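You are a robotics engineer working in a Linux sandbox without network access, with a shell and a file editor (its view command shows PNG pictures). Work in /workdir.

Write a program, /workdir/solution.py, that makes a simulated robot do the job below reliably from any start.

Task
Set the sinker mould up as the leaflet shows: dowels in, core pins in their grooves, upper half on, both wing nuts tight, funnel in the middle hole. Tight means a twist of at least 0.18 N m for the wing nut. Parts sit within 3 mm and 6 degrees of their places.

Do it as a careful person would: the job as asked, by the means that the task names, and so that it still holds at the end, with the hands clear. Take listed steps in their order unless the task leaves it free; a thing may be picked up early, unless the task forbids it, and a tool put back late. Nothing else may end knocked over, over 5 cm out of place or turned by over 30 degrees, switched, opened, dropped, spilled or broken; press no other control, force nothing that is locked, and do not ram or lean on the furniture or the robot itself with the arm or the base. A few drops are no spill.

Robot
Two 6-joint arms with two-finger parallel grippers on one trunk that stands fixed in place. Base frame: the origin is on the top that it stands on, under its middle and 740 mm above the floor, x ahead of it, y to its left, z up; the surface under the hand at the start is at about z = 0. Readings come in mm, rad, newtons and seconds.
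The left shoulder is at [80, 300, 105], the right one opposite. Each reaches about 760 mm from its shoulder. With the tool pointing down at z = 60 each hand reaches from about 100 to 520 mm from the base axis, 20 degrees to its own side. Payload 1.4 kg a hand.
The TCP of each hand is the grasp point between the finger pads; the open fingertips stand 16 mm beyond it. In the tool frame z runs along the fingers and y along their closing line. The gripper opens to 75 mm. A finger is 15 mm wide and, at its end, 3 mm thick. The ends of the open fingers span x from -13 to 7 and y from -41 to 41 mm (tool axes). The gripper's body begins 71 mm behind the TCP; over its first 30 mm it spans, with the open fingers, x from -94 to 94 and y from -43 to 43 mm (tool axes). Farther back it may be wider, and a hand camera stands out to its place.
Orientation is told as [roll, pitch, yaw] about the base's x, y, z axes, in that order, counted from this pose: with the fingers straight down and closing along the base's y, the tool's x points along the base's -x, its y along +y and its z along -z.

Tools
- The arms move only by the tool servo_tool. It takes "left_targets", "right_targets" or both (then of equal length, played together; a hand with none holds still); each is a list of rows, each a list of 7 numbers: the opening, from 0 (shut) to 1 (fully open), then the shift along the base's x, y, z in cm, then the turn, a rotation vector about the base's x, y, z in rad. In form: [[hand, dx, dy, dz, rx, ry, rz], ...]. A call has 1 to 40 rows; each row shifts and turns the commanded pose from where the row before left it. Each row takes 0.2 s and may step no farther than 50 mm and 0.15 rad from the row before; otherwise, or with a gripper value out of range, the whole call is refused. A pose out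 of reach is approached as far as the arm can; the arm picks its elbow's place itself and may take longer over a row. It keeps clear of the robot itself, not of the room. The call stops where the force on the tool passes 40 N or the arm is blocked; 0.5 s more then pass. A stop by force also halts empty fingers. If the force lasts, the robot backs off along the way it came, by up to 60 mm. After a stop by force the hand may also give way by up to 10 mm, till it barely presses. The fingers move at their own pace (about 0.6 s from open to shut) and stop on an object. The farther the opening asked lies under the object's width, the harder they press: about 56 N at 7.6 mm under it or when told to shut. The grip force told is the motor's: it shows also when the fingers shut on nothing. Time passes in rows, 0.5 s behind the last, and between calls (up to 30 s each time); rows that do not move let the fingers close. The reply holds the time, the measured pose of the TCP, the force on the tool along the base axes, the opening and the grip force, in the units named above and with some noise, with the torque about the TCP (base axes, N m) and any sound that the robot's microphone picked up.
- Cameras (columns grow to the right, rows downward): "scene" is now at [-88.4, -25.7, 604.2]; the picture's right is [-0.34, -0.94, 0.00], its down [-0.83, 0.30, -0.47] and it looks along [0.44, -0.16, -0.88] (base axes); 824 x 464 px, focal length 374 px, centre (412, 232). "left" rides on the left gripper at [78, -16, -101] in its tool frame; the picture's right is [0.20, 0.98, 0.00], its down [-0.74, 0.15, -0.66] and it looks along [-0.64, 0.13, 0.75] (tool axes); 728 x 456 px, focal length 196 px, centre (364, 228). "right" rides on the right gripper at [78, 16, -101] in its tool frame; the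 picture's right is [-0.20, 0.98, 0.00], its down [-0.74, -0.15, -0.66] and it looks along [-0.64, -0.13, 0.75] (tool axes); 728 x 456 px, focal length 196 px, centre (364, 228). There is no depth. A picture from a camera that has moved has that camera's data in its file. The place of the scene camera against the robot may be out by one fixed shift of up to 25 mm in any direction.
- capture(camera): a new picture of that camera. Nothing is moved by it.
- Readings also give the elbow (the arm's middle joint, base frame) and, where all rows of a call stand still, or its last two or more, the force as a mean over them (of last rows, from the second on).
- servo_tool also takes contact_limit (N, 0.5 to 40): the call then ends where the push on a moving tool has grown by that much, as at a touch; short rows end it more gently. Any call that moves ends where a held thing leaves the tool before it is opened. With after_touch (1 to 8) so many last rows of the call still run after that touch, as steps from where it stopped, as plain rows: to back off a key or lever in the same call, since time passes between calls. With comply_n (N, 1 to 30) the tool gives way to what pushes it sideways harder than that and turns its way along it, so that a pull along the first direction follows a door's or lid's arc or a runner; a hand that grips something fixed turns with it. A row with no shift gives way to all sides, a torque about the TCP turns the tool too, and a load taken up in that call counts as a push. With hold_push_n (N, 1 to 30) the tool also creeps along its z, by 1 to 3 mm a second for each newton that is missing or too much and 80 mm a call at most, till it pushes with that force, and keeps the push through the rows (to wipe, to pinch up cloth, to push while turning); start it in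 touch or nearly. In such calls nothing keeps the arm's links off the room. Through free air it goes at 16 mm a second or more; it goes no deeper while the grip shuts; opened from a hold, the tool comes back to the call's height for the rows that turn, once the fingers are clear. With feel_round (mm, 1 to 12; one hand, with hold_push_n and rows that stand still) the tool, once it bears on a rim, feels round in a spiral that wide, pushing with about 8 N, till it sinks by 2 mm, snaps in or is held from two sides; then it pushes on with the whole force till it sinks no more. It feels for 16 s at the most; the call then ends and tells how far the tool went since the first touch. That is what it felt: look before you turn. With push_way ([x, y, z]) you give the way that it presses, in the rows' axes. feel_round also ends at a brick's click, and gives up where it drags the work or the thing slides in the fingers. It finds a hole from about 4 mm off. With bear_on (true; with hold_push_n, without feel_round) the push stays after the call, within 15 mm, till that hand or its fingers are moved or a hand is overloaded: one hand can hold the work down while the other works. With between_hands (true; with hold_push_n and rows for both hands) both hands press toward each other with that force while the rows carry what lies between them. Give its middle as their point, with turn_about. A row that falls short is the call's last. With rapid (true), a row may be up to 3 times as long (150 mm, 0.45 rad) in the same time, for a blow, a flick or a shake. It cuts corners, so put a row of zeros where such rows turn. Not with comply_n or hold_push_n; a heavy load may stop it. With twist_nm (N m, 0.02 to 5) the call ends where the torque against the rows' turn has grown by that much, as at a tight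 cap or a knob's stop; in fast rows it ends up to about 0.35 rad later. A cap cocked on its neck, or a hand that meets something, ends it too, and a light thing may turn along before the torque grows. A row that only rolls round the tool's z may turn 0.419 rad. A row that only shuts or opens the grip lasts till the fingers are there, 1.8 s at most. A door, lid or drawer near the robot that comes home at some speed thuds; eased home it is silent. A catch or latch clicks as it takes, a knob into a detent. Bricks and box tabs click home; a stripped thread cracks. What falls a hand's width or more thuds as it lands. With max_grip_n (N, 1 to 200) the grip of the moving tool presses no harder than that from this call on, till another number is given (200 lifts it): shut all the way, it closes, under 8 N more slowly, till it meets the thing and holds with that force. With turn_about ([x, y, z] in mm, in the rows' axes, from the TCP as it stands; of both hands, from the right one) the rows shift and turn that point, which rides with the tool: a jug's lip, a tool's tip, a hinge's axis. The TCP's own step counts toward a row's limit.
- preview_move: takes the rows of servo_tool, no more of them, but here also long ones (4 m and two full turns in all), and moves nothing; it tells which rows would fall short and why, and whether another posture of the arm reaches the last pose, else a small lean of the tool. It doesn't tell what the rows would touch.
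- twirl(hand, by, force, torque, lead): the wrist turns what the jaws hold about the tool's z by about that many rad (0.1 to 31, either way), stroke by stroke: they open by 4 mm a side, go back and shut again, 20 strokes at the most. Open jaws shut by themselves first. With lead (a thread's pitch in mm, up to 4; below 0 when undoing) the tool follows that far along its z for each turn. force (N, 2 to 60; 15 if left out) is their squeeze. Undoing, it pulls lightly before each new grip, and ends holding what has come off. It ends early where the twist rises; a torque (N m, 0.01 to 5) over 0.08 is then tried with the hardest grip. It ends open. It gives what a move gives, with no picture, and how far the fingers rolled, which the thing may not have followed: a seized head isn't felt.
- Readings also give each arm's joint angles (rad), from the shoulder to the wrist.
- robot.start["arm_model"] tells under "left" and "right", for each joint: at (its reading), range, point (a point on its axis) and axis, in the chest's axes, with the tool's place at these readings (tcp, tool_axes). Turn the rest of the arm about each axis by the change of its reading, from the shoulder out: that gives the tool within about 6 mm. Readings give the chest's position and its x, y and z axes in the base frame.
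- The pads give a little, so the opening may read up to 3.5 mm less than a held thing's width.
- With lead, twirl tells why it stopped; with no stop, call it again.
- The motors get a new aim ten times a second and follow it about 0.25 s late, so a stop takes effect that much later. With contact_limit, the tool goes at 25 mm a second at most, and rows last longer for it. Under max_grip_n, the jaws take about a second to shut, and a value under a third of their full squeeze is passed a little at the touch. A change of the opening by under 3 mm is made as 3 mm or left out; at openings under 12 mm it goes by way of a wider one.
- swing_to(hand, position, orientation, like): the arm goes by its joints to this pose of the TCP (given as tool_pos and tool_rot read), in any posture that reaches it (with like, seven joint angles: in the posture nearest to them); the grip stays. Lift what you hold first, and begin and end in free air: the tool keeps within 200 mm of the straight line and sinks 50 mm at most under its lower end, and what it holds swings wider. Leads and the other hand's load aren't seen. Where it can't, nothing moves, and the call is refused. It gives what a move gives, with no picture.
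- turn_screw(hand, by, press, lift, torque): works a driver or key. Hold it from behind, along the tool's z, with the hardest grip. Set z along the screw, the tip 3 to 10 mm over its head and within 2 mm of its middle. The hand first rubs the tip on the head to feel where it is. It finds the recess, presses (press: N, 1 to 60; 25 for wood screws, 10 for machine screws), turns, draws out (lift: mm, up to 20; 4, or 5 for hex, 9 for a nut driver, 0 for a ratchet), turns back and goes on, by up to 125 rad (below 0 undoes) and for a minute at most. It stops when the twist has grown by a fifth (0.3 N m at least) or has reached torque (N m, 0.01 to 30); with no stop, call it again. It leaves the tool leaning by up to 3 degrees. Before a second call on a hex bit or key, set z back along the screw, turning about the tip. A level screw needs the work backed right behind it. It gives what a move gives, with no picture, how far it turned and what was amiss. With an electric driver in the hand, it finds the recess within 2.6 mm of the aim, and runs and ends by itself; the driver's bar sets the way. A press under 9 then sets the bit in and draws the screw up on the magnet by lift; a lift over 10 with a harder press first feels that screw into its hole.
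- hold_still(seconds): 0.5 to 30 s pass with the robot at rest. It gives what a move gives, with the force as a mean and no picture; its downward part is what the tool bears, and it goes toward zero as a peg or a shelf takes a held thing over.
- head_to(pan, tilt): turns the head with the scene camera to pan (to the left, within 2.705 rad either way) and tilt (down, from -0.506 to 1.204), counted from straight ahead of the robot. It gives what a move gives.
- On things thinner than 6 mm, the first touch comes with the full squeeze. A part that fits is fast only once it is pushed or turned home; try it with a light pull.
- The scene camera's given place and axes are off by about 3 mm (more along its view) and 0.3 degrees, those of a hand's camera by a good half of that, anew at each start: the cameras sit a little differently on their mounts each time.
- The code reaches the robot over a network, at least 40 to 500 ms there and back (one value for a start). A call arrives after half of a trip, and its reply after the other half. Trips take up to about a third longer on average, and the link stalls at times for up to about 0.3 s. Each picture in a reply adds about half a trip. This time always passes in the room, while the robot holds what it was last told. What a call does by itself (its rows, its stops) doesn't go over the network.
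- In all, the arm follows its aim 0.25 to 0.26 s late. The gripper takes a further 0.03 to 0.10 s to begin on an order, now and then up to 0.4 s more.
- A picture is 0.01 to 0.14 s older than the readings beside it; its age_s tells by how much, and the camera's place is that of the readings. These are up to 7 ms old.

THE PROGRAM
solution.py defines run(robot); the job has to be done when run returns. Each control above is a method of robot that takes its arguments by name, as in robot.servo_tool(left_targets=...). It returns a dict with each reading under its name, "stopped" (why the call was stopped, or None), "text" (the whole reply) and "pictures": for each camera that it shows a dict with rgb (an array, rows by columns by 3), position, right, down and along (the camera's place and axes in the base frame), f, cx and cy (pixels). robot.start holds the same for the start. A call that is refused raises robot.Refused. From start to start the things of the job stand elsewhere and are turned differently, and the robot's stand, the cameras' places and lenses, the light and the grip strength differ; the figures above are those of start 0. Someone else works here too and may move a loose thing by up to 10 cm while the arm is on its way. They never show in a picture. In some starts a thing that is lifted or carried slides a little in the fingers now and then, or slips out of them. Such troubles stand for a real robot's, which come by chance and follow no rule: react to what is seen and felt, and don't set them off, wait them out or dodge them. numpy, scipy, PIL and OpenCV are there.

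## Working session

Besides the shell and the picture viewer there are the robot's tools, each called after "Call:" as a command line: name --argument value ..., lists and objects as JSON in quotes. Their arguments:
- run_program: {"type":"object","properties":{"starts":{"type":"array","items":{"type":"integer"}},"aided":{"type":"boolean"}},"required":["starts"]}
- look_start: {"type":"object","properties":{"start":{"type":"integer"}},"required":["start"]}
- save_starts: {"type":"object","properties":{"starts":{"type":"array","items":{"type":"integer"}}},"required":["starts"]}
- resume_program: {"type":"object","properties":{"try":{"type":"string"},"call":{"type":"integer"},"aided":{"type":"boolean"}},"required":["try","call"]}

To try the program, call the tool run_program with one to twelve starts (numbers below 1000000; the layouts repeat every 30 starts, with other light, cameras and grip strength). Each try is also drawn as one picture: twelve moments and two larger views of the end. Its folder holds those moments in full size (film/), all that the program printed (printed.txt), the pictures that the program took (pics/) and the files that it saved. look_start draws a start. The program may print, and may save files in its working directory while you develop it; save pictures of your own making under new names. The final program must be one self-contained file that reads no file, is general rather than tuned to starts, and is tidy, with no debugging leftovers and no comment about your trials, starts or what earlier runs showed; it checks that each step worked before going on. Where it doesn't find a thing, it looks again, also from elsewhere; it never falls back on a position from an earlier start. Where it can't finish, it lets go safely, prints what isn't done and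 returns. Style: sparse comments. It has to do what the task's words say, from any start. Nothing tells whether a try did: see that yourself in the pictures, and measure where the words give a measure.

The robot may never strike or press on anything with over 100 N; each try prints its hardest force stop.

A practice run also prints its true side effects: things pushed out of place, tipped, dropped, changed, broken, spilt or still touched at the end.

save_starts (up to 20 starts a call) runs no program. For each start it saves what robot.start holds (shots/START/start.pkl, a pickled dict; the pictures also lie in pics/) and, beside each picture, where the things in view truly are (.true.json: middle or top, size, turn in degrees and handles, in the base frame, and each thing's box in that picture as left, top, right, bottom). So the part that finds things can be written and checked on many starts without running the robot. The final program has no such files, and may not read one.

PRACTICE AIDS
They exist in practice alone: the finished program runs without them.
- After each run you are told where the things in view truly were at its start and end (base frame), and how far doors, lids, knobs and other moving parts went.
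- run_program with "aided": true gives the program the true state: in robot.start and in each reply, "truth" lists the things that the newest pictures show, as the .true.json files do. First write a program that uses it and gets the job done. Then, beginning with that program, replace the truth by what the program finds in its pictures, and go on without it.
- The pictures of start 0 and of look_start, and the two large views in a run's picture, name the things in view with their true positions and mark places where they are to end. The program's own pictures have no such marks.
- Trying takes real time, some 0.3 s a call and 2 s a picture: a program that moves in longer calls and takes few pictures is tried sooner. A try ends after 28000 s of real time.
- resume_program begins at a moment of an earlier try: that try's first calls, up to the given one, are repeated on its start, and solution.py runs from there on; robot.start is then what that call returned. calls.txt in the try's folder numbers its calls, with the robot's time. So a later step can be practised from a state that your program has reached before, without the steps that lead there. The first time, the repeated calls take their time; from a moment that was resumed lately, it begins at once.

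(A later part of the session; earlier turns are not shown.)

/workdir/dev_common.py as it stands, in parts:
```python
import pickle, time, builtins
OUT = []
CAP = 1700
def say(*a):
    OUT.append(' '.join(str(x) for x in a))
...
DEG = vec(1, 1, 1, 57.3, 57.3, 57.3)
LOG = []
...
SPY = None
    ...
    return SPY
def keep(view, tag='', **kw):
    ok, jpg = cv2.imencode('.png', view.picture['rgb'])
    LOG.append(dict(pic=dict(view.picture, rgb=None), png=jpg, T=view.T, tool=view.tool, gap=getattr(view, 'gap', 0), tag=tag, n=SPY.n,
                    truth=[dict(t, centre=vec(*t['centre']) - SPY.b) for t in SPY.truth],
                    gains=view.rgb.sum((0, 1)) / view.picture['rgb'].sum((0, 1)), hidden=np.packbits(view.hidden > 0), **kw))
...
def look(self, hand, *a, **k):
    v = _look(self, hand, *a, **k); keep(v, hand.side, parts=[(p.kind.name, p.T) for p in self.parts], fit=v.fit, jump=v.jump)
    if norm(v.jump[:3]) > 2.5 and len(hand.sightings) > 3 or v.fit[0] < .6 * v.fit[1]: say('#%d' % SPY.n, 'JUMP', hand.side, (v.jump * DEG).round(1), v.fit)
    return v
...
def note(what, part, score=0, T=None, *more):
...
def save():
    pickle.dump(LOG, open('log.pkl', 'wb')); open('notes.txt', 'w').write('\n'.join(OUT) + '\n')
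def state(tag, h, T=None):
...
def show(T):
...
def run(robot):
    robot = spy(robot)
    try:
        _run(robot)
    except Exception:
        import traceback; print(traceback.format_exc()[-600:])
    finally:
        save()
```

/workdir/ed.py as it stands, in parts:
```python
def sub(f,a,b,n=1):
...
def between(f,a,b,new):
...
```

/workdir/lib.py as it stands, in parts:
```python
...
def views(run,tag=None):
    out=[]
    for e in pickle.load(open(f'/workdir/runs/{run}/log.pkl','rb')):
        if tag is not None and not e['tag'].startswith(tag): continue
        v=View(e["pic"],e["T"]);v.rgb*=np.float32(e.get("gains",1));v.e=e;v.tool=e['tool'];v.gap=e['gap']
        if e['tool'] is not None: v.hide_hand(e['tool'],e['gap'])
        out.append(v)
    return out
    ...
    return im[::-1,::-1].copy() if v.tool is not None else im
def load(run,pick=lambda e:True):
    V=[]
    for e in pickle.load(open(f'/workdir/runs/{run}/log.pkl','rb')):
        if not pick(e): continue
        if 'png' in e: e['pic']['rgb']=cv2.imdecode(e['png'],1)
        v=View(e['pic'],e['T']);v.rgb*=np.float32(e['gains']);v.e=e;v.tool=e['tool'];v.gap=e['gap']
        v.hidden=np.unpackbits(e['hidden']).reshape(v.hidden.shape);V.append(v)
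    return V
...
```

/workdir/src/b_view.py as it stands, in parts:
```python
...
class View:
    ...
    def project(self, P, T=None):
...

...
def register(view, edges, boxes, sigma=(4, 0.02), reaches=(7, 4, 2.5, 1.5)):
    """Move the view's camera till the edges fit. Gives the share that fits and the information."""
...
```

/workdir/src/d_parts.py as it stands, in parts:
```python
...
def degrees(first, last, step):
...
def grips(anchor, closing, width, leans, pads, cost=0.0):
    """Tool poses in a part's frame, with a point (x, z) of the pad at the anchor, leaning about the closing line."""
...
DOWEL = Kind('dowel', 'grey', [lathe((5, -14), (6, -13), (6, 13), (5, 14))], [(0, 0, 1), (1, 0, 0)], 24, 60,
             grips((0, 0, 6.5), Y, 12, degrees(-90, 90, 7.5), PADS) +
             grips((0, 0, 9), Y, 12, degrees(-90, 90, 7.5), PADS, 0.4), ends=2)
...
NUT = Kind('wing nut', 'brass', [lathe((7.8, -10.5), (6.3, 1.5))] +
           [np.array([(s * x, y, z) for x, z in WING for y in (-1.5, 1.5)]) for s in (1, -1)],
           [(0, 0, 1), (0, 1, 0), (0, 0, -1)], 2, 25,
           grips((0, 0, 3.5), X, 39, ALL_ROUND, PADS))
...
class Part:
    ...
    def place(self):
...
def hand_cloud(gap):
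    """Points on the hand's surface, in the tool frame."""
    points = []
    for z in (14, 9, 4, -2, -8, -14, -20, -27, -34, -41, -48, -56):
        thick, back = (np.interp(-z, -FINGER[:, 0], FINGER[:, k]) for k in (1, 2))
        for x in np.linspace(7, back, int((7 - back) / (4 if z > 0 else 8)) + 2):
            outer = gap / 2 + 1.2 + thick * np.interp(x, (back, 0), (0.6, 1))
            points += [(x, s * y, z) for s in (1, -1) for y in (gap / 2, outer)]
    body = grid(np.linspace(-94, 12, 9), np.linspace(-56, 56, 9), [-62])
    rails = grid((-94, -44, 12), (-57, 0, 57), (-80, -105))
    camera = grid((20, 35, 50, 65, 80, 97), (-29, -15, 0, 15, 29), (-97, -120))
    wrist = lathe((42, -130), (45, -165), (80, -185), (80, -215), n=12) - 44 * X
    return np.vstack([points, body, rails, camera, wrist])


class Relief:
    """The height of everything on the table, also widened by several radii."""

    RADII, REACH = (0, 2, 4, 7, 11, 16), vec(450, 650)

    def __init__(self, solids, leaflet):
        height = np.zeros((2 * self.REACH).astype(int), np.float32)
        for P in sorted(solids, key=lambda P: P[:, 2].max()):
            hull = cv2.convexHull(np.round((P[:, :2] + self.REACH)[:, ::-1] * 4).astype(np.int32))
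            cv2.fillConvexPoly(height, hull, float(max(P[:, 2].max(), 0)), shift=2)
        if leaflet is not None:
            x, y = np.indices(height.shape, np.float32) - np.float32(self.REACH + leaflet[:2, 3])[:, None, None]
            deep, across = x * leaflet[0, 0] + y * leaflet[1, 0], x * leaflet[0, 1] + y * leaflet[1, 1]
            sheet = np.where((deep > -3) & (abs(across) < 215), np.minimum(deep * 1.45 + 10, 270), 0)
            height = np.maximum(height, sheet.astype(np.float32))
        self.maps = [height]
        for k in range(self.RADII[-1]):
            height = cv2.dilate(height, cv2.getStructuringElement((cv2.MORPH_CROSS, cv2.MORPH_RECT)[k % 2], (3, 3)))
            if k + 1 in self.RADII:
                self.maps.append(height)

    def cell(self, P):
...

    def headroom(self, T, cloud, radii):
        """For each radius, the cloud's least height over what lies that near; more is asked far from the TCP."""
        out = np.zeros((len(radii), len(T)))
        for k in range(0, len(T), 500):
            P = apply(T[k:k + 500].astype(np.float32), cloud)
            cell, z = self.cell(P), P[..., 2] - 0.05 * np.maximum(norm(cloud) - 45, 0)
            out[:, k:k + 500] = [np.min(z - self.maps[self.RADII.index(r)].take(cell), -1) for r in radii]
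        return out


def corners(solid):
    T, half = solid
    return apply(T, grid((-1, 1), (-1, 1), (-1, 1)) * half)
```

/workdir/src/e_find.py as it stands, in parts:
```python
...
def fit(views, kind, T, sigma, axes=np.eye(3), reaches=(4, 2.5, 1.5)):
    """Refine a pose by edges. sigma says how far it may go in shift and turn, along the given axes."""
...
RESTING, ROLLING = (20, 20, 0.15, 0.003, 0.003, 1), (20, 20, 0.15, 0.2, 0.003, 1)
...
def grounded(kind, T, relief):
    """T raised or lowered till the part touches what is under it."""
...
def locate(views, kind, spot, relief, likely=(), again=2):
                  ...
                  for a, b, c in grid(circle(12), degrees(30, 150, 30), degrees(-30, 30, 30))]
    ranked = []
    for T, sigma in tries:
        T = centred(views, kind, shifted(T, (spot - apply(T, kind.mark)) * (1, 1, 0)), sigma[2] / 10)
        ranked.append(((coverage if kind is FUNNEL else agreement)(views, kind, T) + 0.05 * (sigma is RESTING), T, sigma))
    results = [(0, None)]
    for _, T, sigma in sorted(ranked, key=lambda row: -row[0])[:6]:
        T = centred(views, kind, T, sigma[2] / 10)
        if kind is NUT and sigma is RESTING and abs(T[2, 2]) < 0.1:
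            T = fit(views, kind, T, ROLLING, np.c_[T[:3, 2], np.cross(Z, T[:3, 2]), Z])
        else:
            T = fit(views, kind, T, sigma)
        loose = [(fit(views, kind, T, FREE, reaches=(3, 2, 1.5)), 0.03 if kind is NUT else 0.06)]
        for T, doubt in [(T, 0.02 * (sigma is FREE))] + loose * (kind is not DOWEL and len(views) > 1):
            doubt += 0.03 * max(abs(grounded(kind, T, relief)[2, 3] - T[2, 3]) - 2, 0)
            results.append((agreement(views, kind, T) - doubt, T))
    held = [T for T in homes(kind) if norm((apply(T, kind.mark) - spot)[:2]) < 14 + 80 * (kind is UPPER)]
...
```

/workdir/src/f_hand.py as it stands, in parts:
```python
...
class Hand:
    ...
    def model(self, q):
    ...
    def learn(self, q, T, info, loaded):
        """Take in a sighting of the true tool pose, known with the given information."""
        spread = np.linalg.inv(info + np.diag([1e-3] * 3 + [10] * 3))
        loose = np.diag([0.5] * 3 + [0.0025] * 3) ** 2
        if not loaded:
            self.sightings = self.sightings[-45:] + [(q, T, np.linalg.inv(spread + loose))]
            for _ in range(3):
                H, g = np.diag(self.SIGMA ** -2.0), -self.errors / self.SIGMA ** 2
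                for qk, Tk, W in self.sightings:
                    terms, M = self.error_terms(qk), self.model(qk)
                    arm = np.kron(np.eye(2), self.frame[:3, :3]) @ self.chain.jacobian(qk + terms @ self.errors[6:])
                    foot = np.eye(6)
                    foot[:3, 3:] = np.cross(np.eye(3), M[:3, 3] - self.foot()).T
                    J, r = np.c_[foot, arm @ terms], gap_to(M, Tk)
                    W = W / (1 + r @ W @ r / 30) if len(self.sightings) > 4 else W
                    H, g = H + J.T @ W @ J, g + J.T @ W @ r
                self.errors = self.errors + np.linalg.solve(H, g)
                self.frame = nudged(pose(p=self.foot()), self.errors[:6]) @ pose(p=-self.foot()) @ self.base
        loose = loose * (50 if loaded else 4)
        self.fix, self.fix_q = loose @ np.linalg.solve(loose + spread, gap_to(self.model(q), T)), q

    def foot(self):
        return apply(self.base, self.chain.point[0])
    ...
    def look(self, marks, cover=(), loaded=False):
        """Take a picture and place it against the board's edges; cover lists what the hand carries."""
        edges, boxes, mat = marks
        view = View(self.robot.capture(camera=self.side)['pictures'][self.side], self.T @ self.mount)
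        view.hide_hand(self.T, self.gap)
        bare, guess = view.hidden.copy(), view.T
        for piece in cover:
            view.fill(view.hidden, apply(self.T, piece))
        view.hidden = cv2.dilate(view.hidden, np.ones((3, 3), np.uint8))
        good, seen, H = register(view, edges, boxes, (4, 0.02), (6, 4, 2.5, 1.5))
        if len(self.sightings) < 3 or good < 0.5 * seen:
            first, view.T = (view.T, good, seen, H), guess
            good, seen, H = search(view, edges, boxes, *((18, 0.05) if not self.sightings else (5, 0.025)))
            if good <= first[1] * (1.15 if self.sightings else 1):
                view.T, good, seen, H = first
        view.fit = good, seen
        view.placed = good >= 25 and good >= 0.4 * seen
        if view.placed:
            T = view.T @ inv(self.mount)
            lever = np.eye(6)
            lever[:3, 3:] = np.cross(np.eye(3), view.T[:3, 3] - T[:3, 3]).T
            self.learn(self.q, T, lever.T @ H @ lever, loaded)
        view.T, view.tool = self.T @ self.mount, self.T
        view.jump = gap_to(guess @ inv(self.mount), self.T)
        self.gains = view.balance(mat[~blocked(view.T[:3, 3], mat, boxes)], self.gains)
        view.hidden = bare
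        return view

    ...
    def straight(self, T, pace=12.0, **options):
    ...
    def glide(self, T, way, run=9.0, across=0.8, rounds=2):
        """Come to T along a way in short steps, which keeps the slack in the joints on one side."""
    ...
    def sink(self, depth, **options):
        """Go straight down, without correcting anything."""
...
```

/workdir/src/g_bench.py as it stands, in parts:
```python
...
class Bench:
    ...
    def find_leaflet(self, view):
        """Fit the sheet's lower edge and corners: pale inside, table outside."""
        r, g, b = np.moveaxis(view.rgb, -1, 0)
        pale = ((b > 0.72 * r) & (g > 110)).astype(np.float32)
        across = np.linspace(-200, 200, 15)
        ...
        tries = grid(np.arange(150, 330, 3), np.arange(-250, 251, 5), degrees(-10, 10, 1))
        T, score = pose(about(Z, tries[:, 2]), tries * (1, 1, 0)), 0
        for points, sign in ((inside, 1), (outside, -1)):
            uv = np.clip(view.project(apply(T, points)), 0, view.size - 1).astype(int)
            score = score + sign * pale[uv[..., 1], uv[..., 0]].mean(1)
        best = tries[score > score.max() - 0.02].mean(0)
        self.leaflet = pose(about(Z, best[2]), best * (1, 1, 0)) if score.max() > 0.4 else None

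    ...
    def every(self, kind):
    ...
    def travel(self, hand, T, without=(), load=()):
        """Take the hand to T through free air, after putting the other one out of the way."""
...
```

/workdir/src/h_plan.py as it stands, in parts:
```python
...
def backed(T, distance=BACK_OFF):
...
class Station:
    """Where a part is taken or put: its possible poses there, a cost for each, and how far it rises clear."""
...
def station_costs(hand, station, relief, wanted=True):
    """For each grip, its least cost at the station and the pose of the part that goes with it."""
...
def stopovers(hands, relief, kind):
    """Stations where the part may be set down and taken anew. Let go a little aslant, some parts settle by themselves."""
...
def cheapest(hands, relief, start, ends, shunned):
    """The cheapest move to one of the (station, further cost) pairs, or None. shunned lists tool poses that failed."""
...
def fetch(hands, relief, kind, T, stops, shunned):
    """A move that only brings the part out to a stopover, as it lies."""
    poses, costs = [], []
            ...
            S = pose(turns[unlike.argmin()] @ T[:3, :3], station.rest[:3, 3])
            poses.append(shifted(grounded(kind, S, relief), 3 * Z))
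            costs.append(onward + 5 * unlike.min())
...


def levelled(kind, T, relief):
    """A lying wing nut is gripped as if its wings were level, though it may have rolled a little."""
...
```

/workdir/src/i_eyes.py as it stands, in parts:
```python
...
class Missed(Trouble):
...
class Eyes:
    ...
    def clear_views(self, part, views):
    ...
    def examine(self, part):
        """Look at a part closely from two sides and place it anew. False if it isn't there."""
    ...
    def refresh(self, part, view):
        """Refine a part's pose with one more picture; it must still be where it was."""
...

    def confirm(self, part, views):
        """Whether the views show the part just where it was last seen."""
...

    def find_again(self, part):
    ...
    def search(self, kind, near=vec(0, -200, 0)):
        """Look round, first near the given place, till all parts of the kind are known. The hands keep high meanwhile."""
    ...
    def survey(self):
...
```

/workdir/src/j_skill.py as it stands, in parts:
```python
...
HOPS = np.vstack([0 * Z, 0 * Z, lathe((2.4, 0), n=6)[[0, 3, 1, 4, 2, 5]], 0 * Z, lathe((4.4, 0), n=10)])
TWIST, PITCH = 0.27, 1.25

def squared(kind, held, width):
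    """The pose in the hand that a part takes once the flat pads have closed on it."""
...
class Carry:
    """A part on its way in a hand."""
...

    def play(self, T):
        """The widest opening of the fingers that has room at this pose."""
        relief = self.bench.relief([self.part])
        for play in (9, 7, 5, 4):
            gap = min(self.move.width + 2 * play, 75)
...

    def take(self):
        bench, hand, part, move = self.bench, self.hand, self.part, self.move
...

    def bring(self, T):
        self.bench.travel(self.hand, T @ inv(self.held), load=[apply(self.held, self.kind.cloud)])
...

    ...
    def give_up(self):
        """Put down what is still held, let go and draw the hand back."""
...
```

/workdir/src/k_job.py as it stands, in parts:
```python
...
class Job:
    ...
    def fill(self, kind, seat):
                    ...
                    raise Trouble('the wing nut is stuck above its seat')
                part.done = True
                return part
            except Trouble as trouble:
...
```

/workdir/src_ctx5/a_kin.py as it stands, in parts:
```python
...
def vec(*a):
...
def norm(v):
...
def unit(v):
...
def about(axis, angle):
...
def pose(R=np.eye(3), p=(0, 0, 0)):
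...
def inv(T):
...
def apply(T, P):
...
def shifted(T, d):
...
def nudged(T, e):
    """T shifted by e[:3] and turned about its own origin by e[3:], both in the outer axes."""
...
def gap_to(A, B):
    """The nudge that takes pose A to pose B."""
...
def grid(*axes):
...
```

View /workdir/pics/m.png

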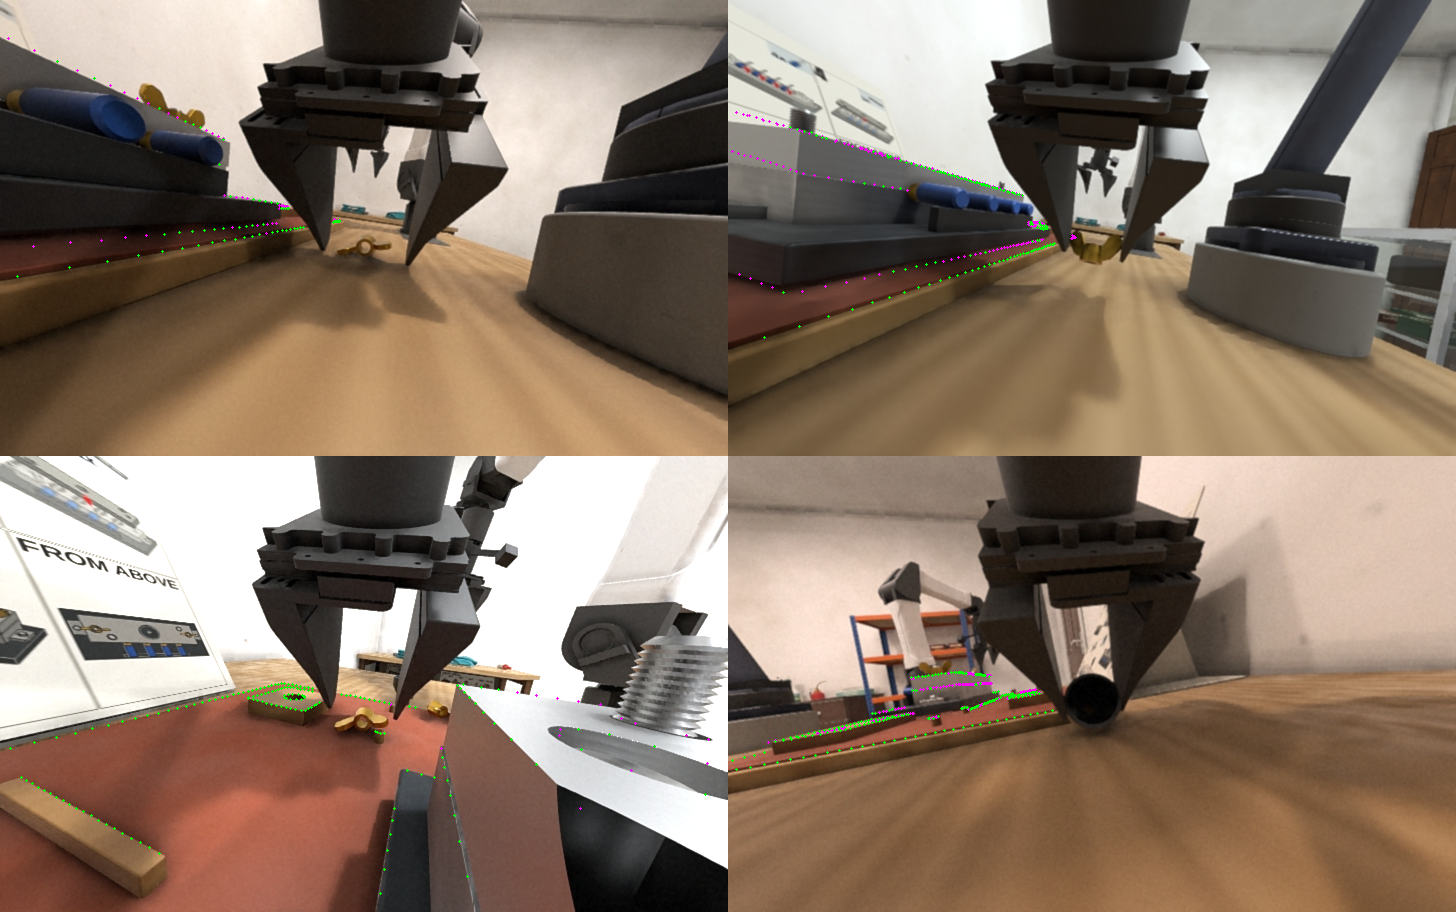

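```bash
cd /workdir && python3 - <<'E'
from ed import *
# clearance of the far points
between('d_parts.py','    body = grid(','    wrist =','''    body = grid(np.linspace(-94, 12, 9), np.linspace(-56, 56, 9), [-62])
    rails = np.vstack([grid([-94], np.linspace(-56, 56, 9), (-76, -90, -105)), grid((-44, 12), (-57, 57), (-80, -105))])
    camera = grid((20, 35, 50, 65, 80, 95), (-29, -15, 0, 15, 29), (-97, -120))
''')
between('d_parts.py','    def headroom','def corners','''    def headroom(self, T, cloud, radii):
        """For each radius, the cloud's least height over what lies that near; more is asked far from the TCP."""
        out, far = np.zeros((len(radii), len(T))), norm(cloud) > 60
        layers = [self.RADII.index(r) + far * (0 < r < 7) * (self.RADII.index(7) - self.RADII.index(r)) for r in radii]
        cloud, slack = np.float32(cloud), np.float32(0.05 * np.maximum(norm(cloud) - 45, 0))
        for k in range(0, len(T), 300):
            P = np.float32(T[k:k + 300, :3, :3]) @ cloud.T + np.float32(T[k:k + 300, :3, 3:])
            cell, z = self.cell(np.moveaxis(P, 1, 2)), P[:, 2] - slack
            out[:, k:k + 300] = [np.min(z - self.maps.take(cell + layer * self.maps[0].size), -1) for layer in layers]
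        return out


''')
sub('d_parts.py','''        self.maps = [height]
        for k in range(self.RADII[-1]):
            height = cv2.dilate(height, cv2.getStructuringElement((cv2.MORPH_CROSS, cv2.MORPH_RECT)[k % 2], (3, 3)))
            if k + 1 in self.RADII:
                self.maps.append(height)
''','''        self.maps = np.repeat(height[None], len(self.RADII), 0)
        for k in range(self.RADII[-1]):
            height = cv2.dilate(height, cv2.getStructuringElement((cv2.MORPH_CROSS, cv2.MORPH_RECT)[k % 2], (3, 3)))
            if k + 1 in self.RADII:
                self.maps[self.RADII.index(k + 1)] = height
''')
sub('d_parts.py',"RADII, REACH = (0, 2, 4, 7, 11, 16), vec(450, 650)","RADII, REACH = (0, 2, 4, 7, 11, 16), np.array([420, 560])")
sub('d_parts.py',"np.zeros((2 * self.REACH).astype(int), np.float32)","np.zeros(2 * self.REACH, np.float32)")
sub('d_parts.py',"            x, y = np.indices(height.shape, np.float32) - np.float32(self.REACH + leaflet[:2, 3])[:, None, None]\n            deep, across = x * leaflet[0, 0] + y * leaflet[1, 0], x * leaflet[0, 1] + y * leaflet[1, 1]\n",
"            L = np.float32(inv(leaflet) @ pose(p=(*-self.REACH, 0)))\n            x, y = np.indices(height.shape, np.float32, sparse=True)\n            deep, across = (x * row[0] + row[3] + y * row[1] for row in L[:2])\n")
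sub('d_parts.py',"[(0, 0, 1), (0, 1, 0), (0, 0, -1)], 2, 25,","[(0, 0, 1), (0, 1, 0), (0, 0.848, -0.53), (0, 0, -1)], 2, 25,")
sub('e_find.py',"if kind is NUT and sigma is RESTING and abs(T[2, 2]) < 0.1:","if kind is NUT and sigma is RESTING and abs(T[2, 2]) < 0.1:")
# leaflet in chunks
sub('g_bench.py','''        T, score = pose(about(Z, tries[:, 2]), tries * (1, 1, 0)), 0
        for points, sign in ((inside, 1), (outside, -1)):
            uv = np.clip(view.project(apply(T, points)), 0, view.size - 1).astype(int)
            score = score + sign * pale[uv[..., 1], uv[..., 0]].mean(1)
''','''        T, score = pose(about(Z, tries[:, 2]), tries * (1, 1, 0)), 0
        for points, sign in ((inside, 1), (outside, -1)):
            for point in points:
                u, v = np.clip(view.project(apply(T, point)), 0, view.size - 1).astype(int).T
                score = score + sign * pale[v, u] / len(points)
''')
# placing pictures
between('f_hand.py',"        good, seen, H = register(view, edges, boxes, (4, 0.02), (6, 4, 2.5, 1.5))","        view.T, view.tool = self.T",'''        edges = edges[unit(guess[:3, 3] - edges.point)[:, 2] > 0.22]
        good, seen, H = register(view, edges, boxes, (4, 0.02), (6, 4, 2.5, 1.5))
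        if len(self.sightings) < 3 or (seen > 100 and good < 0.5 * seen):
            first, view.T = (view.T, good, seen, H), guess
            good, seen, H = search(view, edges, boxes, *((18, 0.05) if not self.sightings else (5, 0.025)))
            if good <= first[1] * (1.15 if self.sightings else 1):
                view.T, good, seen, H = first
        view.fit = good, seen
        T, view.doubt = view.T @ inv(self.mount), 2.0
        jump = norm(gap_to(self.T, T)[:3]) * (len(self.sightings) > 3)
        if good >= 25 and good >= seen * np.interp(jump, (1.5, 5), (0.5, 0.8)):
            lever = np.eye(6)
            lever[:3, 3:] = np.cross(np.eye(3), view.T[:3, 3] - T[:3, 3]).T
            view.doubt = min(self.learn(self.q, T, lever.T @ H @ lever, loaded), 2.0)
''')
sub('f_hand.py','''        """Take in a sighting of the true tool pose, known with the given information."""
''','''        """Take in a sighting of the true tool pose, known with the given information. Gives its doubt in mm."""
''')
sub('f_hand.py',"gap_to(self.model(q), T)), q\n","gap_to(self.model(q), T)), q\n        return np.sqrt(np.trace(spread[:3, :3]))\n")
sub('i_eyes.py',"    def confirm(self",'''    def apparent(self, part, view):
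        """How far the part seems shifted in this picture, as far as that may be believed."""
        T = fit(self.clear_views(part, [view]), part.kind, part.T, (1.5, 1.5, 1.5, 0.01, 0.01, 0.01))
        doubt = max(view.doubt, 1.2 * (part.kind is NUT))
        return (T[:3, 3] - part.place) * doubt ** 2 / (doubt ** 2 + 0.4)

    def confirm(self''')
between('j_skill.py','    def take(self)','    def bring(self','''    def close_in(self):
        """Bring the open fingers round the part and check by eye that it lies between them. Gives its pose."""
        bench, hand, part, move = self.bench, self.hand, self.part, self.move
        relief = bench.relief([part])
        grip = inv(levelled(self.kind, part.T, relief)) @ move.start @ move.grip
        low = self.kind in (NUT, DOWEL) and abs(part.T[2, 2]) < 0.7
        hand.opening = self.play(move.start @ move.grip, TUNE['play'] if low else 9) / 75
        bench.travel(hand, backed(move.start @ move.grip))
        view = bench.look(hand)
        self.eyes.refresh(part, view)
        flat = levelled(self.kind, part.T, relief)
        roll = gap_to(flat, part.T)[3:] * (self.kind is NUT) * TUNE['roll']
        target = nudged(flat, np.r_[20 * norm(roll) * Z - TUNE['fwd'] * flat[:3, 2] * low, roll]) @ grip
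        shift = self.eyes.apparent(part, view)
        hand.straight(backed(shifted(target, shift), 22))
        for _ in range(3):
            hand.glide(shifted(target, shift), target[:3, 2], 15, 1.5, 1)
            room = relief.headroom(shifted(hand.T, -shift)[None], hand_cloud(hand.gap), [0])[0, 0]
            if low and 0 < room < 6:
                hand.sink(room + TUNE['press'])
            shift = self.eyes.apparent(part, bench.look(hand))
            miss = apply(inv(shifted(target, shift)), hand.T[:3, 3])
            say('#%d' % SPY.n, 'at grip %.1f' % room, 'miss', miss.round(1), 'shift', shift.round(1), 'roll %.0f' % np.degrees(np.arcsin(part.T[2, 0])))
            if abs(miss[1]) < (1.1 if low else 2) and norm(miss) < 3:
                break
        if norm(miss) > 6:
            raise Missed('the hand does not get to the %s' % self.kind.name)
        return shifted(flat, shift)

    def take(self):
        hand, part, move = self.hand, self.part, self.move
        T = self.close_in()
        before = hand.T
        hand.grip(0, self.kind.force)
        state('shut %d' % move.width, hand, before)
        if abs(hand.gap + 1.5 - move.width) > 3 if self.kind is part.kind else hand.gap < 0.8:
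            raise Missed('the fingers closed to %.0f mm on the %s' % (hand.gap, self.kind.name))
        self.held, self.gap = squared(self.kind, inv(hand.T) @ T, move.width), hand.gap
        self.origin = self.T
        self.look()
        part.T = None
        hand.straight(shifted(hand.T, move.lift * Z))
        self.look()
        note('lifted', part, 0, self.T, self.held[:3, 3])

''')
sub('j_skill.py','''    def play(self, T):''','''    def play(self, T, most=9):''')
sub('j_skill.py',"for play in (9, 7, 5, 4):","for play in range(most, 3, -1):")
sub('j_skill.py',"TWIST, PITCH","TUNE = dict(play=6, roll=0.2, fwd=0, press=1.5)\nTWIST, PITCH")
sub('h_plan.py',"shifted(grounded(kind, S, relief), 3 * Z)","shifted(grounded(kind, S, relief), 1.2 * Z)")
sub('k_job.py',"part.done = True\n","part.done, part.views = True, []\n")
s=open('dev_common.py').read()
s=s.replace("def keep(view, tag='', **kw):\n","def flush():\n    with open('log.pkl', 'ab') as f:\n        while LOG: pickle.dump(LOG.pop(0), f)\ndef keep(view, tag='', **kw):\n    flush()\n")
s=s.replace("pickle.dump(LOG, open('log.pkl', 'wb')); ","flush(); ")
s=s.replace("if norm(v.jump[:3]) > 2.5 and len(hand.sightings) > 3 or v.fit[0] < .6 * v.fit[1]: say('#%d' % SPY.n, 'JUMP', hand.side, (v.jump * DEG).round(1), v.fit)","if norm(v.jump[:3]) > 3 and len(hand.sightings) > 4 or v.doubt > 1.9: say('#%d' % SPY.n, 'JUMP', hand.side, (v.jump * DEG).round(1), v.fit, '%.1f' % v.doubt)")
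s=s.replace("""    try:
        _run(robot)
""","""    import cProfile, pstats, resource
    pr = cProfile.Profile(time.process_time) if PROFILE else None
    try:
        pr.runcall(_run, robot) if pr else _run(robot)
""").replace("""        save()
""","""        say('RSS', resource.getrusage(0).ru_maxrss // 1000, 'CPU', int(time.process_time()))
        if pr: pr.dump_stats('prof.out')
        save()
""").replace("OUT = []","OUT = []\nPROFILE = False\ncv2.setNumThreads(1)")
open('dev_common.py','w').write(s)
s=open('lib.py').read()
s=s.replace("""    for e in pickle.load(open(f'/workdir/runs/{run}/log.pkl','rb')):
        if not pick(e)""","""    for e in entries(run):
        if not pick(e)""").replace("def load(","""def entries(run):
    with open(f'/workdir/runs/{run}/log.pkl','rb') as f:
        while True:
            try: e=pickle.load(f)
            except EOFError: return
            yield from (e if isinstance(e,list) else [e])
def load(""")
open('lib.py','w').write(s)
E
cat > dev_exp11.py <<'E'
PROFILE = True
CAP = 800
def _run(robot):
    job = Job(robot); eyes, bench = job.eyes, job.bench
    eyes.survey()
    rng = np.random.default_rng(int(abs(bench.parts[-1].place[0]) * 1000))
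    lean = np.degrees(np.arccos(-NUT.grips[:, 2, 2]))
    nut = max(bench.every(NUT), key=lambda p: -norm(p.place[:2] - (60, -240)))
    for trial in range(40):
        carry = None
        try:
            if not eyes.examine(nut):
                eyes.find_again(nut); nut = bench.parts[-1]
            relief = bench.relief([nut])
            stops = [(put, re) for put, re in stopovers(bench.hands, relief, NUT) if abs(put.rest[2, 2]) < .1 and put.rest[2, 3] < 50]
            mask = (lean > 50) & (lean < 62) & (np.sign(NUT.grips[:, 0, 2]) == rng.choice([-1, 1]))
            ends = []
            for put, re in stops:
                if rng.random() < .5 and all(np.isfinite(station_costs(bench.hands[0], re, relief, (lean > 50) & (lean < 62))[0]).sum() > 1 for _ in [0]):
                    ends.append((re, rng.uniform(0, 1.5)))
            T = levelled(NUT, nut.T, relief)
            move = cheapest(bench.hands[:1], relief, Station(NUT, T, 20, grips=mask), ends, ()) if abs(T[2, 2]) < .01 else None
            test = move is not None
            TUNE.update(play=int(rng.choice([4, 9])), roll=rng.choice([0, .25]), fwd=rng.choice([-1, 1.5]), press=rng.choice([0.3, 2.5]))
            if not test:
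                TUNE.update(play=6, roll=.2, fwd=0, press=1.5)
                move = cheapest(bench.hands[:1], relief, Station(NUT, T, 20), ends, ()) or cheapest(bench.hands, relief, Station(NUT, T, 20), [(p, rng.uniform(0, 1)) for p, _ in stops], ()) or fetch(bench.hands, relief, NUT, nut.T, [(p, 0) for p, _ in stops], ())
            say('PLAN', 'TEST' if test else 'wing nut', '%.1f' % move.cost, move.hand.side, move.width, show(move.start @ move.grip), '->', show(move.end @ move.grip), *TUNE.values())
            carry = Carry(eyes, nut, move)
            carry.take(); carry.put()
        except Trouble as trouble:
            say('Setback', trouble)
            if carry: carry.give_up()
E
./mk.sh dev_common.py dev_exp11.py; python3 t_ch.py | tail -4
```

```text
[-119.34 -280.84    6.02] 13.5 r12 -119,-291,16 y-89 p-29 r0 > -196,-56,27 y45 p48 r0 t11 (6s)
   4.6 l12 -190,-50,27 y0 p0 r0 > -76,68,70 y-135 p0 r0 t0 (0s)
[-202.57  -13.17   19.06] 17.8 r37 -205,-10,17 y136 p-22 r0 > -200,-97,26 y90 p47 r0 t109 (2s)
   7.3 l37 -199,-82,24 y-83 p47 r-13 > -59,1,96 y59 p-14 r0 t0 (0s)
```

Call:
run_program --starts '[0,4,7,8,10,19]' --aided true

```text
start 0: the program ran to its end; ended at 1103 s after 800 calls; force stops 0; side effects: wing nut0 is still touched; picture: runs/026_start0/film.png
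truly, at the start (base frame, mm): core pin middle [267.0, 210.0, 28.0], turned -90.0 degrees; core pin middle [267.0, 160.0, 28.0], turned -90.0 degrees; core pin middle [382.0, 210.0, 28.0], turned -90.0 degrees; core pin middle [382.0, 160.0, 28.0], turned -90.0 degrees; steel dowel middle [355.0, -141.0, 28.0], turned 32.0 degrees; steel dowel middle [220.0, -281.0, 6.0], turned 180.0 degrees; upper mould half middle [405.0, 0.0, 30.0], turned -90.0 degrees; pouring funnel middle [306.0, -172.0, 33.0], turned 29.0 degrees; wing nut middle [357.0, -291.0, 8.0], turned -91.0 degrees; wing nut middle [299.0, -241.0, 22.0], turned -115.0 degrees; casting board middle [340.0, 0.0, 14.0], turned -90.0 degrees; sinker mould middle [266.0, 0.0, 49.0], turned -90.0 degrees; mould leaflet middle [622.0, -29.0, 133.0], turned -88.0 degrees
truly, at the end (base frame, mm): core pin middle [268.0, 210.0, 28.0], turned -90.0 degrees; core pin middle [268.0, 160.0, 28.0], turned -90.0 degrees; core pin middle [383.0, 210.0, 28.0], turned -90.0 degrees; core pin middle [383.0, 160.0, 28.0], turned -90.0 degrees; steel dowel middle [355.0, -141.0, 28.0], turned 32.0 degrees; steel dowel middle [220.0, -281.0, 6.0], turned 180.0 degrees; upper mould half middle [405.0, 0.0, 30.0], turned -90.0 degrees; pouring funnel middle [306.0, -172.0, 33.0], turned 29.0 degrees; wing nut middle [409.0, -238.0, 28.0], turned 2.0 degrees; wing nut middle [298.0, -243.0, 22.0], turned -115.0 degrees; casting board middle [340.0, 0.0, 14.0], turned -90.0 degrees; sinker mould middle [266.0, 0.0, 49.0], turned -90.0 degrees; mould leaflet middle [622.0, -29.0, 133.0], turned -88.0 degrees
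#801 ns)
           ~~~~~~~~~~~^^^^^^^^^^^^^^^^^^^^^^^^^^^^^^
  File "solution.py", line 1013, in follow
    return self.send(steps + [np.zeros(6)] * rest, **options)
           ~~~~~~~~~^^^^^^^^^^^^^^^^^^^^^^^^^^^^^^^^^^^^^^^^^
  File "solution.py", line 993, in send
    self.take(self.robot.servo_tool(**{self.side + '_targets': rows[k:k + 40]}, **options))
              ~~~~~~~~~~~~~~~~~~~~~^^^^^^^^^^^^^^^^^^^^^^^^^^^^^^^^^^^^^^^^^^^^^^^^^^^^^^^
  File "solution.py", line 2070, in call
    if self.n > CAP: raise RuntimeError('cap')
                     ^^^^^^^^^^^^^^^^^^^^^^^^^
RuntimeError: cap

start 4: the program ran to its end; ended at 1180 s after 800 calls; force stops 0; side effects: wing nut1 is still touched; picture: runs/026_start4/film.png
truly, at the start (base frame, mm): core pin middle [267.0, 210.0, 28.0], turned -90.0 degrees; core pin middle [267.0, 160.0, 28.0], turned -90.0 degrees; core pin middle [382.0, 210.0, 28.0], turned -90.0 degrees; core pin middle [382.0, 160.0, 28.0], turned -90.0 degrees; steel dowel middle [500.0, -238.0, 14.0], turned -174.0 degrees; steel dowel middle [313.0, -242.0, 28.0], turned -21.0 degrees; upper mould half middle [405.0, 0.0, 30.0], turned -90.0 degrees; pouring funnel middle [281.0, -290.0, 19.0], turned 173.0 degrees; wing nut middle [479.0, -115.0, 22.0], turned -89.0 degrees; wing nut middle [416.0, -234.0, 22.0], turned -8.0 degrees; casting board middle [340.0, 0.0, 14.0], turned -90.0 degrees; sinker mould middle [266.0, 0.0, 49.0], turned -90.0 degrees; mould leaflet middle [618.0, 25.0, 133.0], turned -92.0 degrees
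truly, at the end (base frame, mm): core pin middle [268.0, 210.0, 28.0], turned -90.0 degrees; core pin middle [268.0, 160.0, 28.0], turned -90.0 degrees; core pin middle [383.0, 210.0, 28.0], turned -90.0 degrees; core pin middle [383.0, 160.0, 28.0], turned -90.0 degrees; steel dowel middle [500.0, -238.0, 14.0], turned -174.0 degrees; steel dowel middle [313.0, -242.0, 28.0], turned -21.0 degrees; upper mould half middle [405.0, 0.0, 30.0], turned -90.0 degrees; pouring funnel middle [281.0, -290.0, 19.0], turned 173.0 degrees; wing nut middle [479.0, -117.0, 22.0], turned -89.0 degrees; wing nut middle [421.0, -239.0, 33.0], turned -4.0 degrees; casting board middle [340.0, 0.0, 14.0], turned -90.0 degrees; sinker mould middle [266.0, 0.0, 49.0], turned -90.0 degrees; mould leaflet middle [618.0, 25.0, 133.0], turned -92.0 degrees
#801 k(self, hand, *a, **k); keep(v, hand.side, parts=[(p.kind.name, p.T) for p in self.parts], fit=v.fit, jump=v.jump)
  File "solution.py", line 1254, in look
    return hand.look(self.marks(), cover, loaded)
           ~~~~~~~~~^^^^^^^^^^^^^^^^^^^^^^^^^^^^^
  File "solution.py", line 961, in look
    view = View(self.robot.capture(camera=self.side)['pictures'][self.side], self.T @ self.mount)
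                ~~~~~~~~~~~~~~~~~~^^^^^^^^^^^^^^^^^^
  File "solution.py", line 2070, in call
    if self.n > CAP: raise RuntimeError('cap')
                     ^^^^^^^^^^^^^^^^^^^^^^^^^
RuntimeError: cap

start 7: the program ran to its end; ended at 1036 s after 800 calls; force stops 0; side effects: wing nut1 is still touched; picture: runs/026_start7/film.png
truly, at the start (base frame, mm): core pin middle [217.0, 210.0, 28.0], turned -90.0 degrees; core pin middle [217.0, 160.0, 28.0], turned -90.0 degrees; core pin middle [332.0, 210.0, 28.0], turned -90.0 degrees; core pin middle [332.0, 160.0, 28.0], turned -90.0 degrees; steel dowel middle [428.0, -215.0, 28.0], turned 57.0 degrees; steel dowel middle [340.0, -278.0, 14.0], turned -35.0 degrees; upper mould half middle [355.0, 0.0, 30.0], turned -90.0 degrees; pouring funnel middle [279.0, -316.0, 19.0], turned 69.0 degrees; wing nut middle [241.0, -238.0, 22.0], turned -145.0 degrees; wing nut middle [300.0, -174.0, 22.0], turned -176.0 degrees; mould leaflet middle [569.0, -16.0, 133.0], turned -88.0 degrees; casting board middle [290.0, 0.0, 14.0], turned -90.0 degrees; sinker mould middle [216.0, 0.0, 49.0], turned -90.0 degrees
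truly, at the end (base frame, mm): core pin middle [218.0, 210.0, 28.0], turned -90.0 degrees; core pin middle [218.0, 160.0, 28.0], turned -90.0 degrees; core pin middle [333.0, 210.0, 28.0], turned -90.0 degrees; core pin middle [333.0, 160.0, 28.0], turned -90.0 degrees; steel dowel middle [428.0, -215.0, 28.0], turned 57.0 degrees; steel dowel middle [340.0, -278.0, 14.0], turned -35.0 degrees; upper mould half middle [355.0, 0.0, 30.0], turned -90.0 degrees; pouring funnel middle [279.0, -316.0, 19.0], turned 69.0 degrees; wing nut middle [239.0, -240.0, 22.0], turned -145.0 degrees; wing nut middle [370.0, -129.0, 37.0], turned 1.0 degrees; casting board middle [290.0, 0.0, 14.0], turned -90.0 degrees; sinker mould middle [216.0, 0.0, 49.0], turned -90.0 degrees; mould leaflet middle [569.0, -16.0, 133.0], turned -88.0 degrees
#801 ns)
           ~~~~~~~~~~~^^^^^^^^^^^^^^^^^^^^^^^^^^^^^^
  File "solution.py", line 1013, in follow
    return self.send(steps + [np.zeros(6)] * rest, **options)
           ~~~~~~~~~^^^^^^^^^^^^^^^^^^^^^^^^^^^^^^^^^^^^^^^^^
  File "solution.py", line 993, in send
    self.take(self.robot.servo_tool(**{self.side + '_targets': rows[k:k + 40]}, **options))
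              ~~~~~~~~~~~~~~~~~~~~~^^^^^^^^^^^^^^^^^^^^^^^^^^^^^^^^^^^^^^^^^^^^^^^^^^^^^^^
  File "solution.py", line 2070, in call
    if self.n > CAP: raise RuntimeError('cap')
                     ^^^^^^^^^^^^^^^^^^^^^^^^^
RuntimeError: cap

start 8: the program ran to its end; ended at 949 s after 800 calls; force stops 0; side effects: none; picture: runs/026_start8/film.png
truly, at the start (base frame, mm): core pin middle [267.0, 210.0, 28.0], turned -90.0 degrees; core pin middle [267.0, 160.0, 28.0], turned -90.0 degrees; core pin middle [382.0, 210.0, 28.0], turned -90.0 degrees; core pin middle [382.0, 160.0, 28.0], turned -90.0 degrees; steel dowel middle [370.0, -241.0, 28.0], turned 0.0 degrees; steel dowel middle [352.0, -278.0, 14.0], turned 126.0 degrees; upper mould half middle [405.0, 0.0, 30.0], turned -90.0 degrees; pouring funnel middle [450.0, -214.0, 33.0], turned 178.0 degrees; wing nut middle [333.0, -218.0, 22.0], turned -106.0 degrees; wing nut middle [316.0, -293.0, 8.0], turned 93.0 degrees; casting board middle [340.0, 0.0, 14.0], turned -90.0 degrees; mould leaflet middle [607.0, 41.0, 133.0], turned -91.0 degrees; sinker mould middle [266.0, 0.0, 49.0], turned -90.0 degrees
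truly, at the end (base frame, mm): core pin middle [268.0, 210.0, 28.0], turned -90.0 degrees; core pin middle [268.0, 160.0, 28.0], turned -90.0 degrees; core pin middle [383.0, 210.0, 28.0], turned -90.0 degrees; core pin middle [383.0, 160.0, 28.0], turned -90.0 degrees; steel dowel middle [370.0, -241.0, 28.0], turned 0.0 degrees; steel dowel middle [352.0, -278.0, 14.0], turned 126.0 degrees; upper mould half middle [405.0, 0.0, 30.0], turned -90.0 degrees; pouring funnel middle [450.0, -214.0, 33.0], turned 177.0 degrees; wing nut middle [400.0, -341.0, 8.0], turned 119.0 degrees; wing nut middle [316.0, -293.0, 8.0], turned 93.0 degrees; casting board middle [340.0, 0.0, 14.0], turned -90.0 degrees; sinker mould middle [266.0, 0.0, 49.0], turned -90.0 degrees; mould leaflet middle [607.0, 41.0, 133.0], turned -91.0 degrees
#801 ~~~~~~~~^^^^^^^^^^^^^^^^^^^^
  File "solution.py", line 1051, in grip
    self.send([np.zeros(6)] * 2, **({'max_grip_n': force} if force else {}))
    ~~~~~~~~~^^^^^^^^^^^^^^^^^^^^^^^^^^^^^^^^^^^^^^^^^^^^^^^^^^^^^^^^^^^^^^^
  File "solution.py", line 993, in send
    self.take(self.robot.servo_tool(**{self.side + '_targets': rows[k:k + 40]}, **options))
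              ~~~~~~~~~~~~~~~~~~~~~^^^^^^^^^^^^^^^^^^^^^^^^^^^^^^^^^^^^^^^^^^^^^^^^^^^^^^^
  File "solution.py", line 2070, in call
    if self.n > CAP: raise RuntimeError('cap')
                     ^^^^^^^^^^^^^^^^^^^^^^^^^
RuntimeError: cap

start 10: the program ran to its end; ended at 1330 s after 800 calls; force stops 0; side effects: wing nut1 is still touched; picture: runs/026_start10/film.png
truly, at the start (base frame, mm): core pin middle [267.0, 210.0, 28.0], turned -90.0 degrees; core pin middle [267.0, 160.0, 28.0], turned -90.0 degrees; core pin middle [382.0, 210.0, 28.0], turned -90.0 degrees; core pin middle [382.0, 160.0, 28.0], turned -90.0 degrees; steel dowel middle [361.0, -314.0, 14.0], turned -75.0 degrees; steel dowel middle [156.0, -193.0, 14.0], turned 147.0 degrees; upper mould half middle [405.0, 0.0, 30.0], turned -90.0 degrees; pouring funnel middle [206.0, -283.0, 19.0], turned -175.0 degrees; wing nut middle [201.0, -158.0, 22.0], turned 22.0 degrees; wing nut middle [315.0, -250.0, 22.0], turned -61.0 degrees; casting board middle [340.0, 0.0, 14.0], turned -90.0 degrees; sinker mould middle [266.0, 0.0, 49.0], turned -90.0 degrees; mould leaflet middle [605.0, 4.0, 133.0], turned -90.0 degrees
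truly, at the end (base frame, mm): core pin middle [268.0, 210.0, 28.0], turned -90.0 degrees; core pin middle [268.0, 160.0, 28.0], turned -90.0 degrees; core pin middle [383.0, 160.0, 28.0], turned -90.0 degrees; steel dowel middle [361.0, -314.0, 14.0], turned -75.0 degrees; steel dowel middle [156.0, -193.0, 14.0], turned 147.0 degrees; upper mould half middle [405.0, 0.0, 30.0], turned -90.0 degrees; pouring funnel middle [206.0, -283.0, 19.0], turned -175.0 degrees; wing nut middle [199.0, -160.0, 21.0], turned 21.0 degrees; wing nut middle [139.0, 50.0, 11.0], turned -55.0 degrees; sinker mould middle [266.0, 0.0, 49.0], turned -90.0 degrees; casting board middle [340.0, 0.0, 14.0], turned -90.0 degrees
#801 ns)
           ~~~~~~~~~~~^^^^^^^^^^^^^^^^^^^^^^^^^^^^^^
  File "solution.py", line 1013, in follow
    return self.send(steps + [np.zeros(6)] * rest, **options)
           ~~~~~~~~~^^^^^^^^^^^^^^^^^^^^^^^^^^^^^^^^^^^^^^^^^
  File "solution.py", line 993, in send
    self.take(self.robot.servo_tool(**{self.side + '_targets': rows[k:k + 40]}, **options))
              ~~~~~~~~~~~~~~~~~~~~~^^^^^^^^^^^^^^^^^^^^^^^^^^^^^^^^^^^^^^^^^^^^^^^^^^^^^^^
  File "solution.py", line 2070, in call
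    if self.n > CAP: raise RuntimeError('cap')
                     ^^^^^^^^^^^^^^^^^^^^^^^^^
RuntimeError: cap

start 19: the program ran to its end; ended at 1374 s after 800 calls; force stops 0; side effects: none; picture: runs/026_start19/film.png
truly, at the start (base frame, mm): core pin middle [267.0, 210.0, 28.0], turned -90.0 degrees; core pin middle [267.0, 160.0, 28.0], turned -90.0 degrees; core pin middle [382.0, 210.0, 28.0], turned -90.0 degrees; core pin middle [382.0, 160.0, 28.0], turned -90.0 degrees; steel dowel middle [164.0, -214.0, 14.0], turned -46.0 degrees; steel dowel middle [308.0, -148.0, 28.0], turned -16.0 degrees; upper mould half middle [405.0, 0.0, 30.0], turned -90.0 degrees; pouring funnel middle [359.0, -176.0, 33.0], turned 12.0 degrees; wing nut middle [404.0, -281.0, 9.0], turned -136.0 degrees; wing nut middle [475.0, -233.0, 22.0], turned -28.0 degrees; mould leaflet middle [629.0, 68.0, 133.0], turned -90.0 degrees; casting board middle [340.0, 0.0, 14.0], turned -90.0 degrees; sinker mould middle [266.0, 0.0, 49.0], turned -90.0 degrees
truly, at the end (base frame, mm): core pin middle [268.0, 210.0, 28.0], turned -90.0 degrees; core pin middle [268.0, 160.0, 28.0], turned -90.0 degrees; core pin middle [383.0, 210.0, 28.0], turned -90.0 degrees; core pin middle [383.0, 160.0, 28.0], turned -90.0 degrees; steel dowel middle [164.0, -214.0, 14.0], turned -46.0 degrees; steel dowel middle [308.0, -148.0, 28.0], turned -16.0 degrees; upper mould half middle [405.0, 0.0, 30.0], turned -90.0 degrees; pouring funnel middle [359.0, -176.0, 33.0], turned 12.0 degrees; wing nut middle [142.0, -70.0, 8.0], turned -59.0 degrees; wing nut middle [473.0, -232.0, 22.0], turned -28.0 degrees; sinker mould middle [266.0, 0.0, 49.0], turned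 -90.0 degrees; casting board middle [340.0, 0.0, 14.0], turned -90.0 degrees
#801 ns)
           ~~~~~~~~~~~^^^^^^^^^^^^^^^^^^^^^^^^^^^^^^
  File "solution.py", line 1013, in follow
    return self.send(steps + [np.zeros(6)] * rest, **options)
           ~~~~~~~~~^^^^^^^^^^^^^^^^^^^^^^^^^^^^^^^^^^^^^^^^^
  File "solution.py", line 993, in send
    self.take(self.robot.servo_tool(**{self.side + '_targets': rows[k:k + 40]}, **options))
              ~~~~~~~~~~~~~~~~~~~~~^^^^^^^^^^^^^^^^^^^^^^^^^^^^^^^^^^^^^^^^^^^^^^^^^^^^^^^
  File "solution.py", line 2070, in call
    if self.n > CAP: raise RuntimeError('cap')
                     ^^^^^^^^^^^^^^^^^^^^^^^^^
RuntimeError: cap
```

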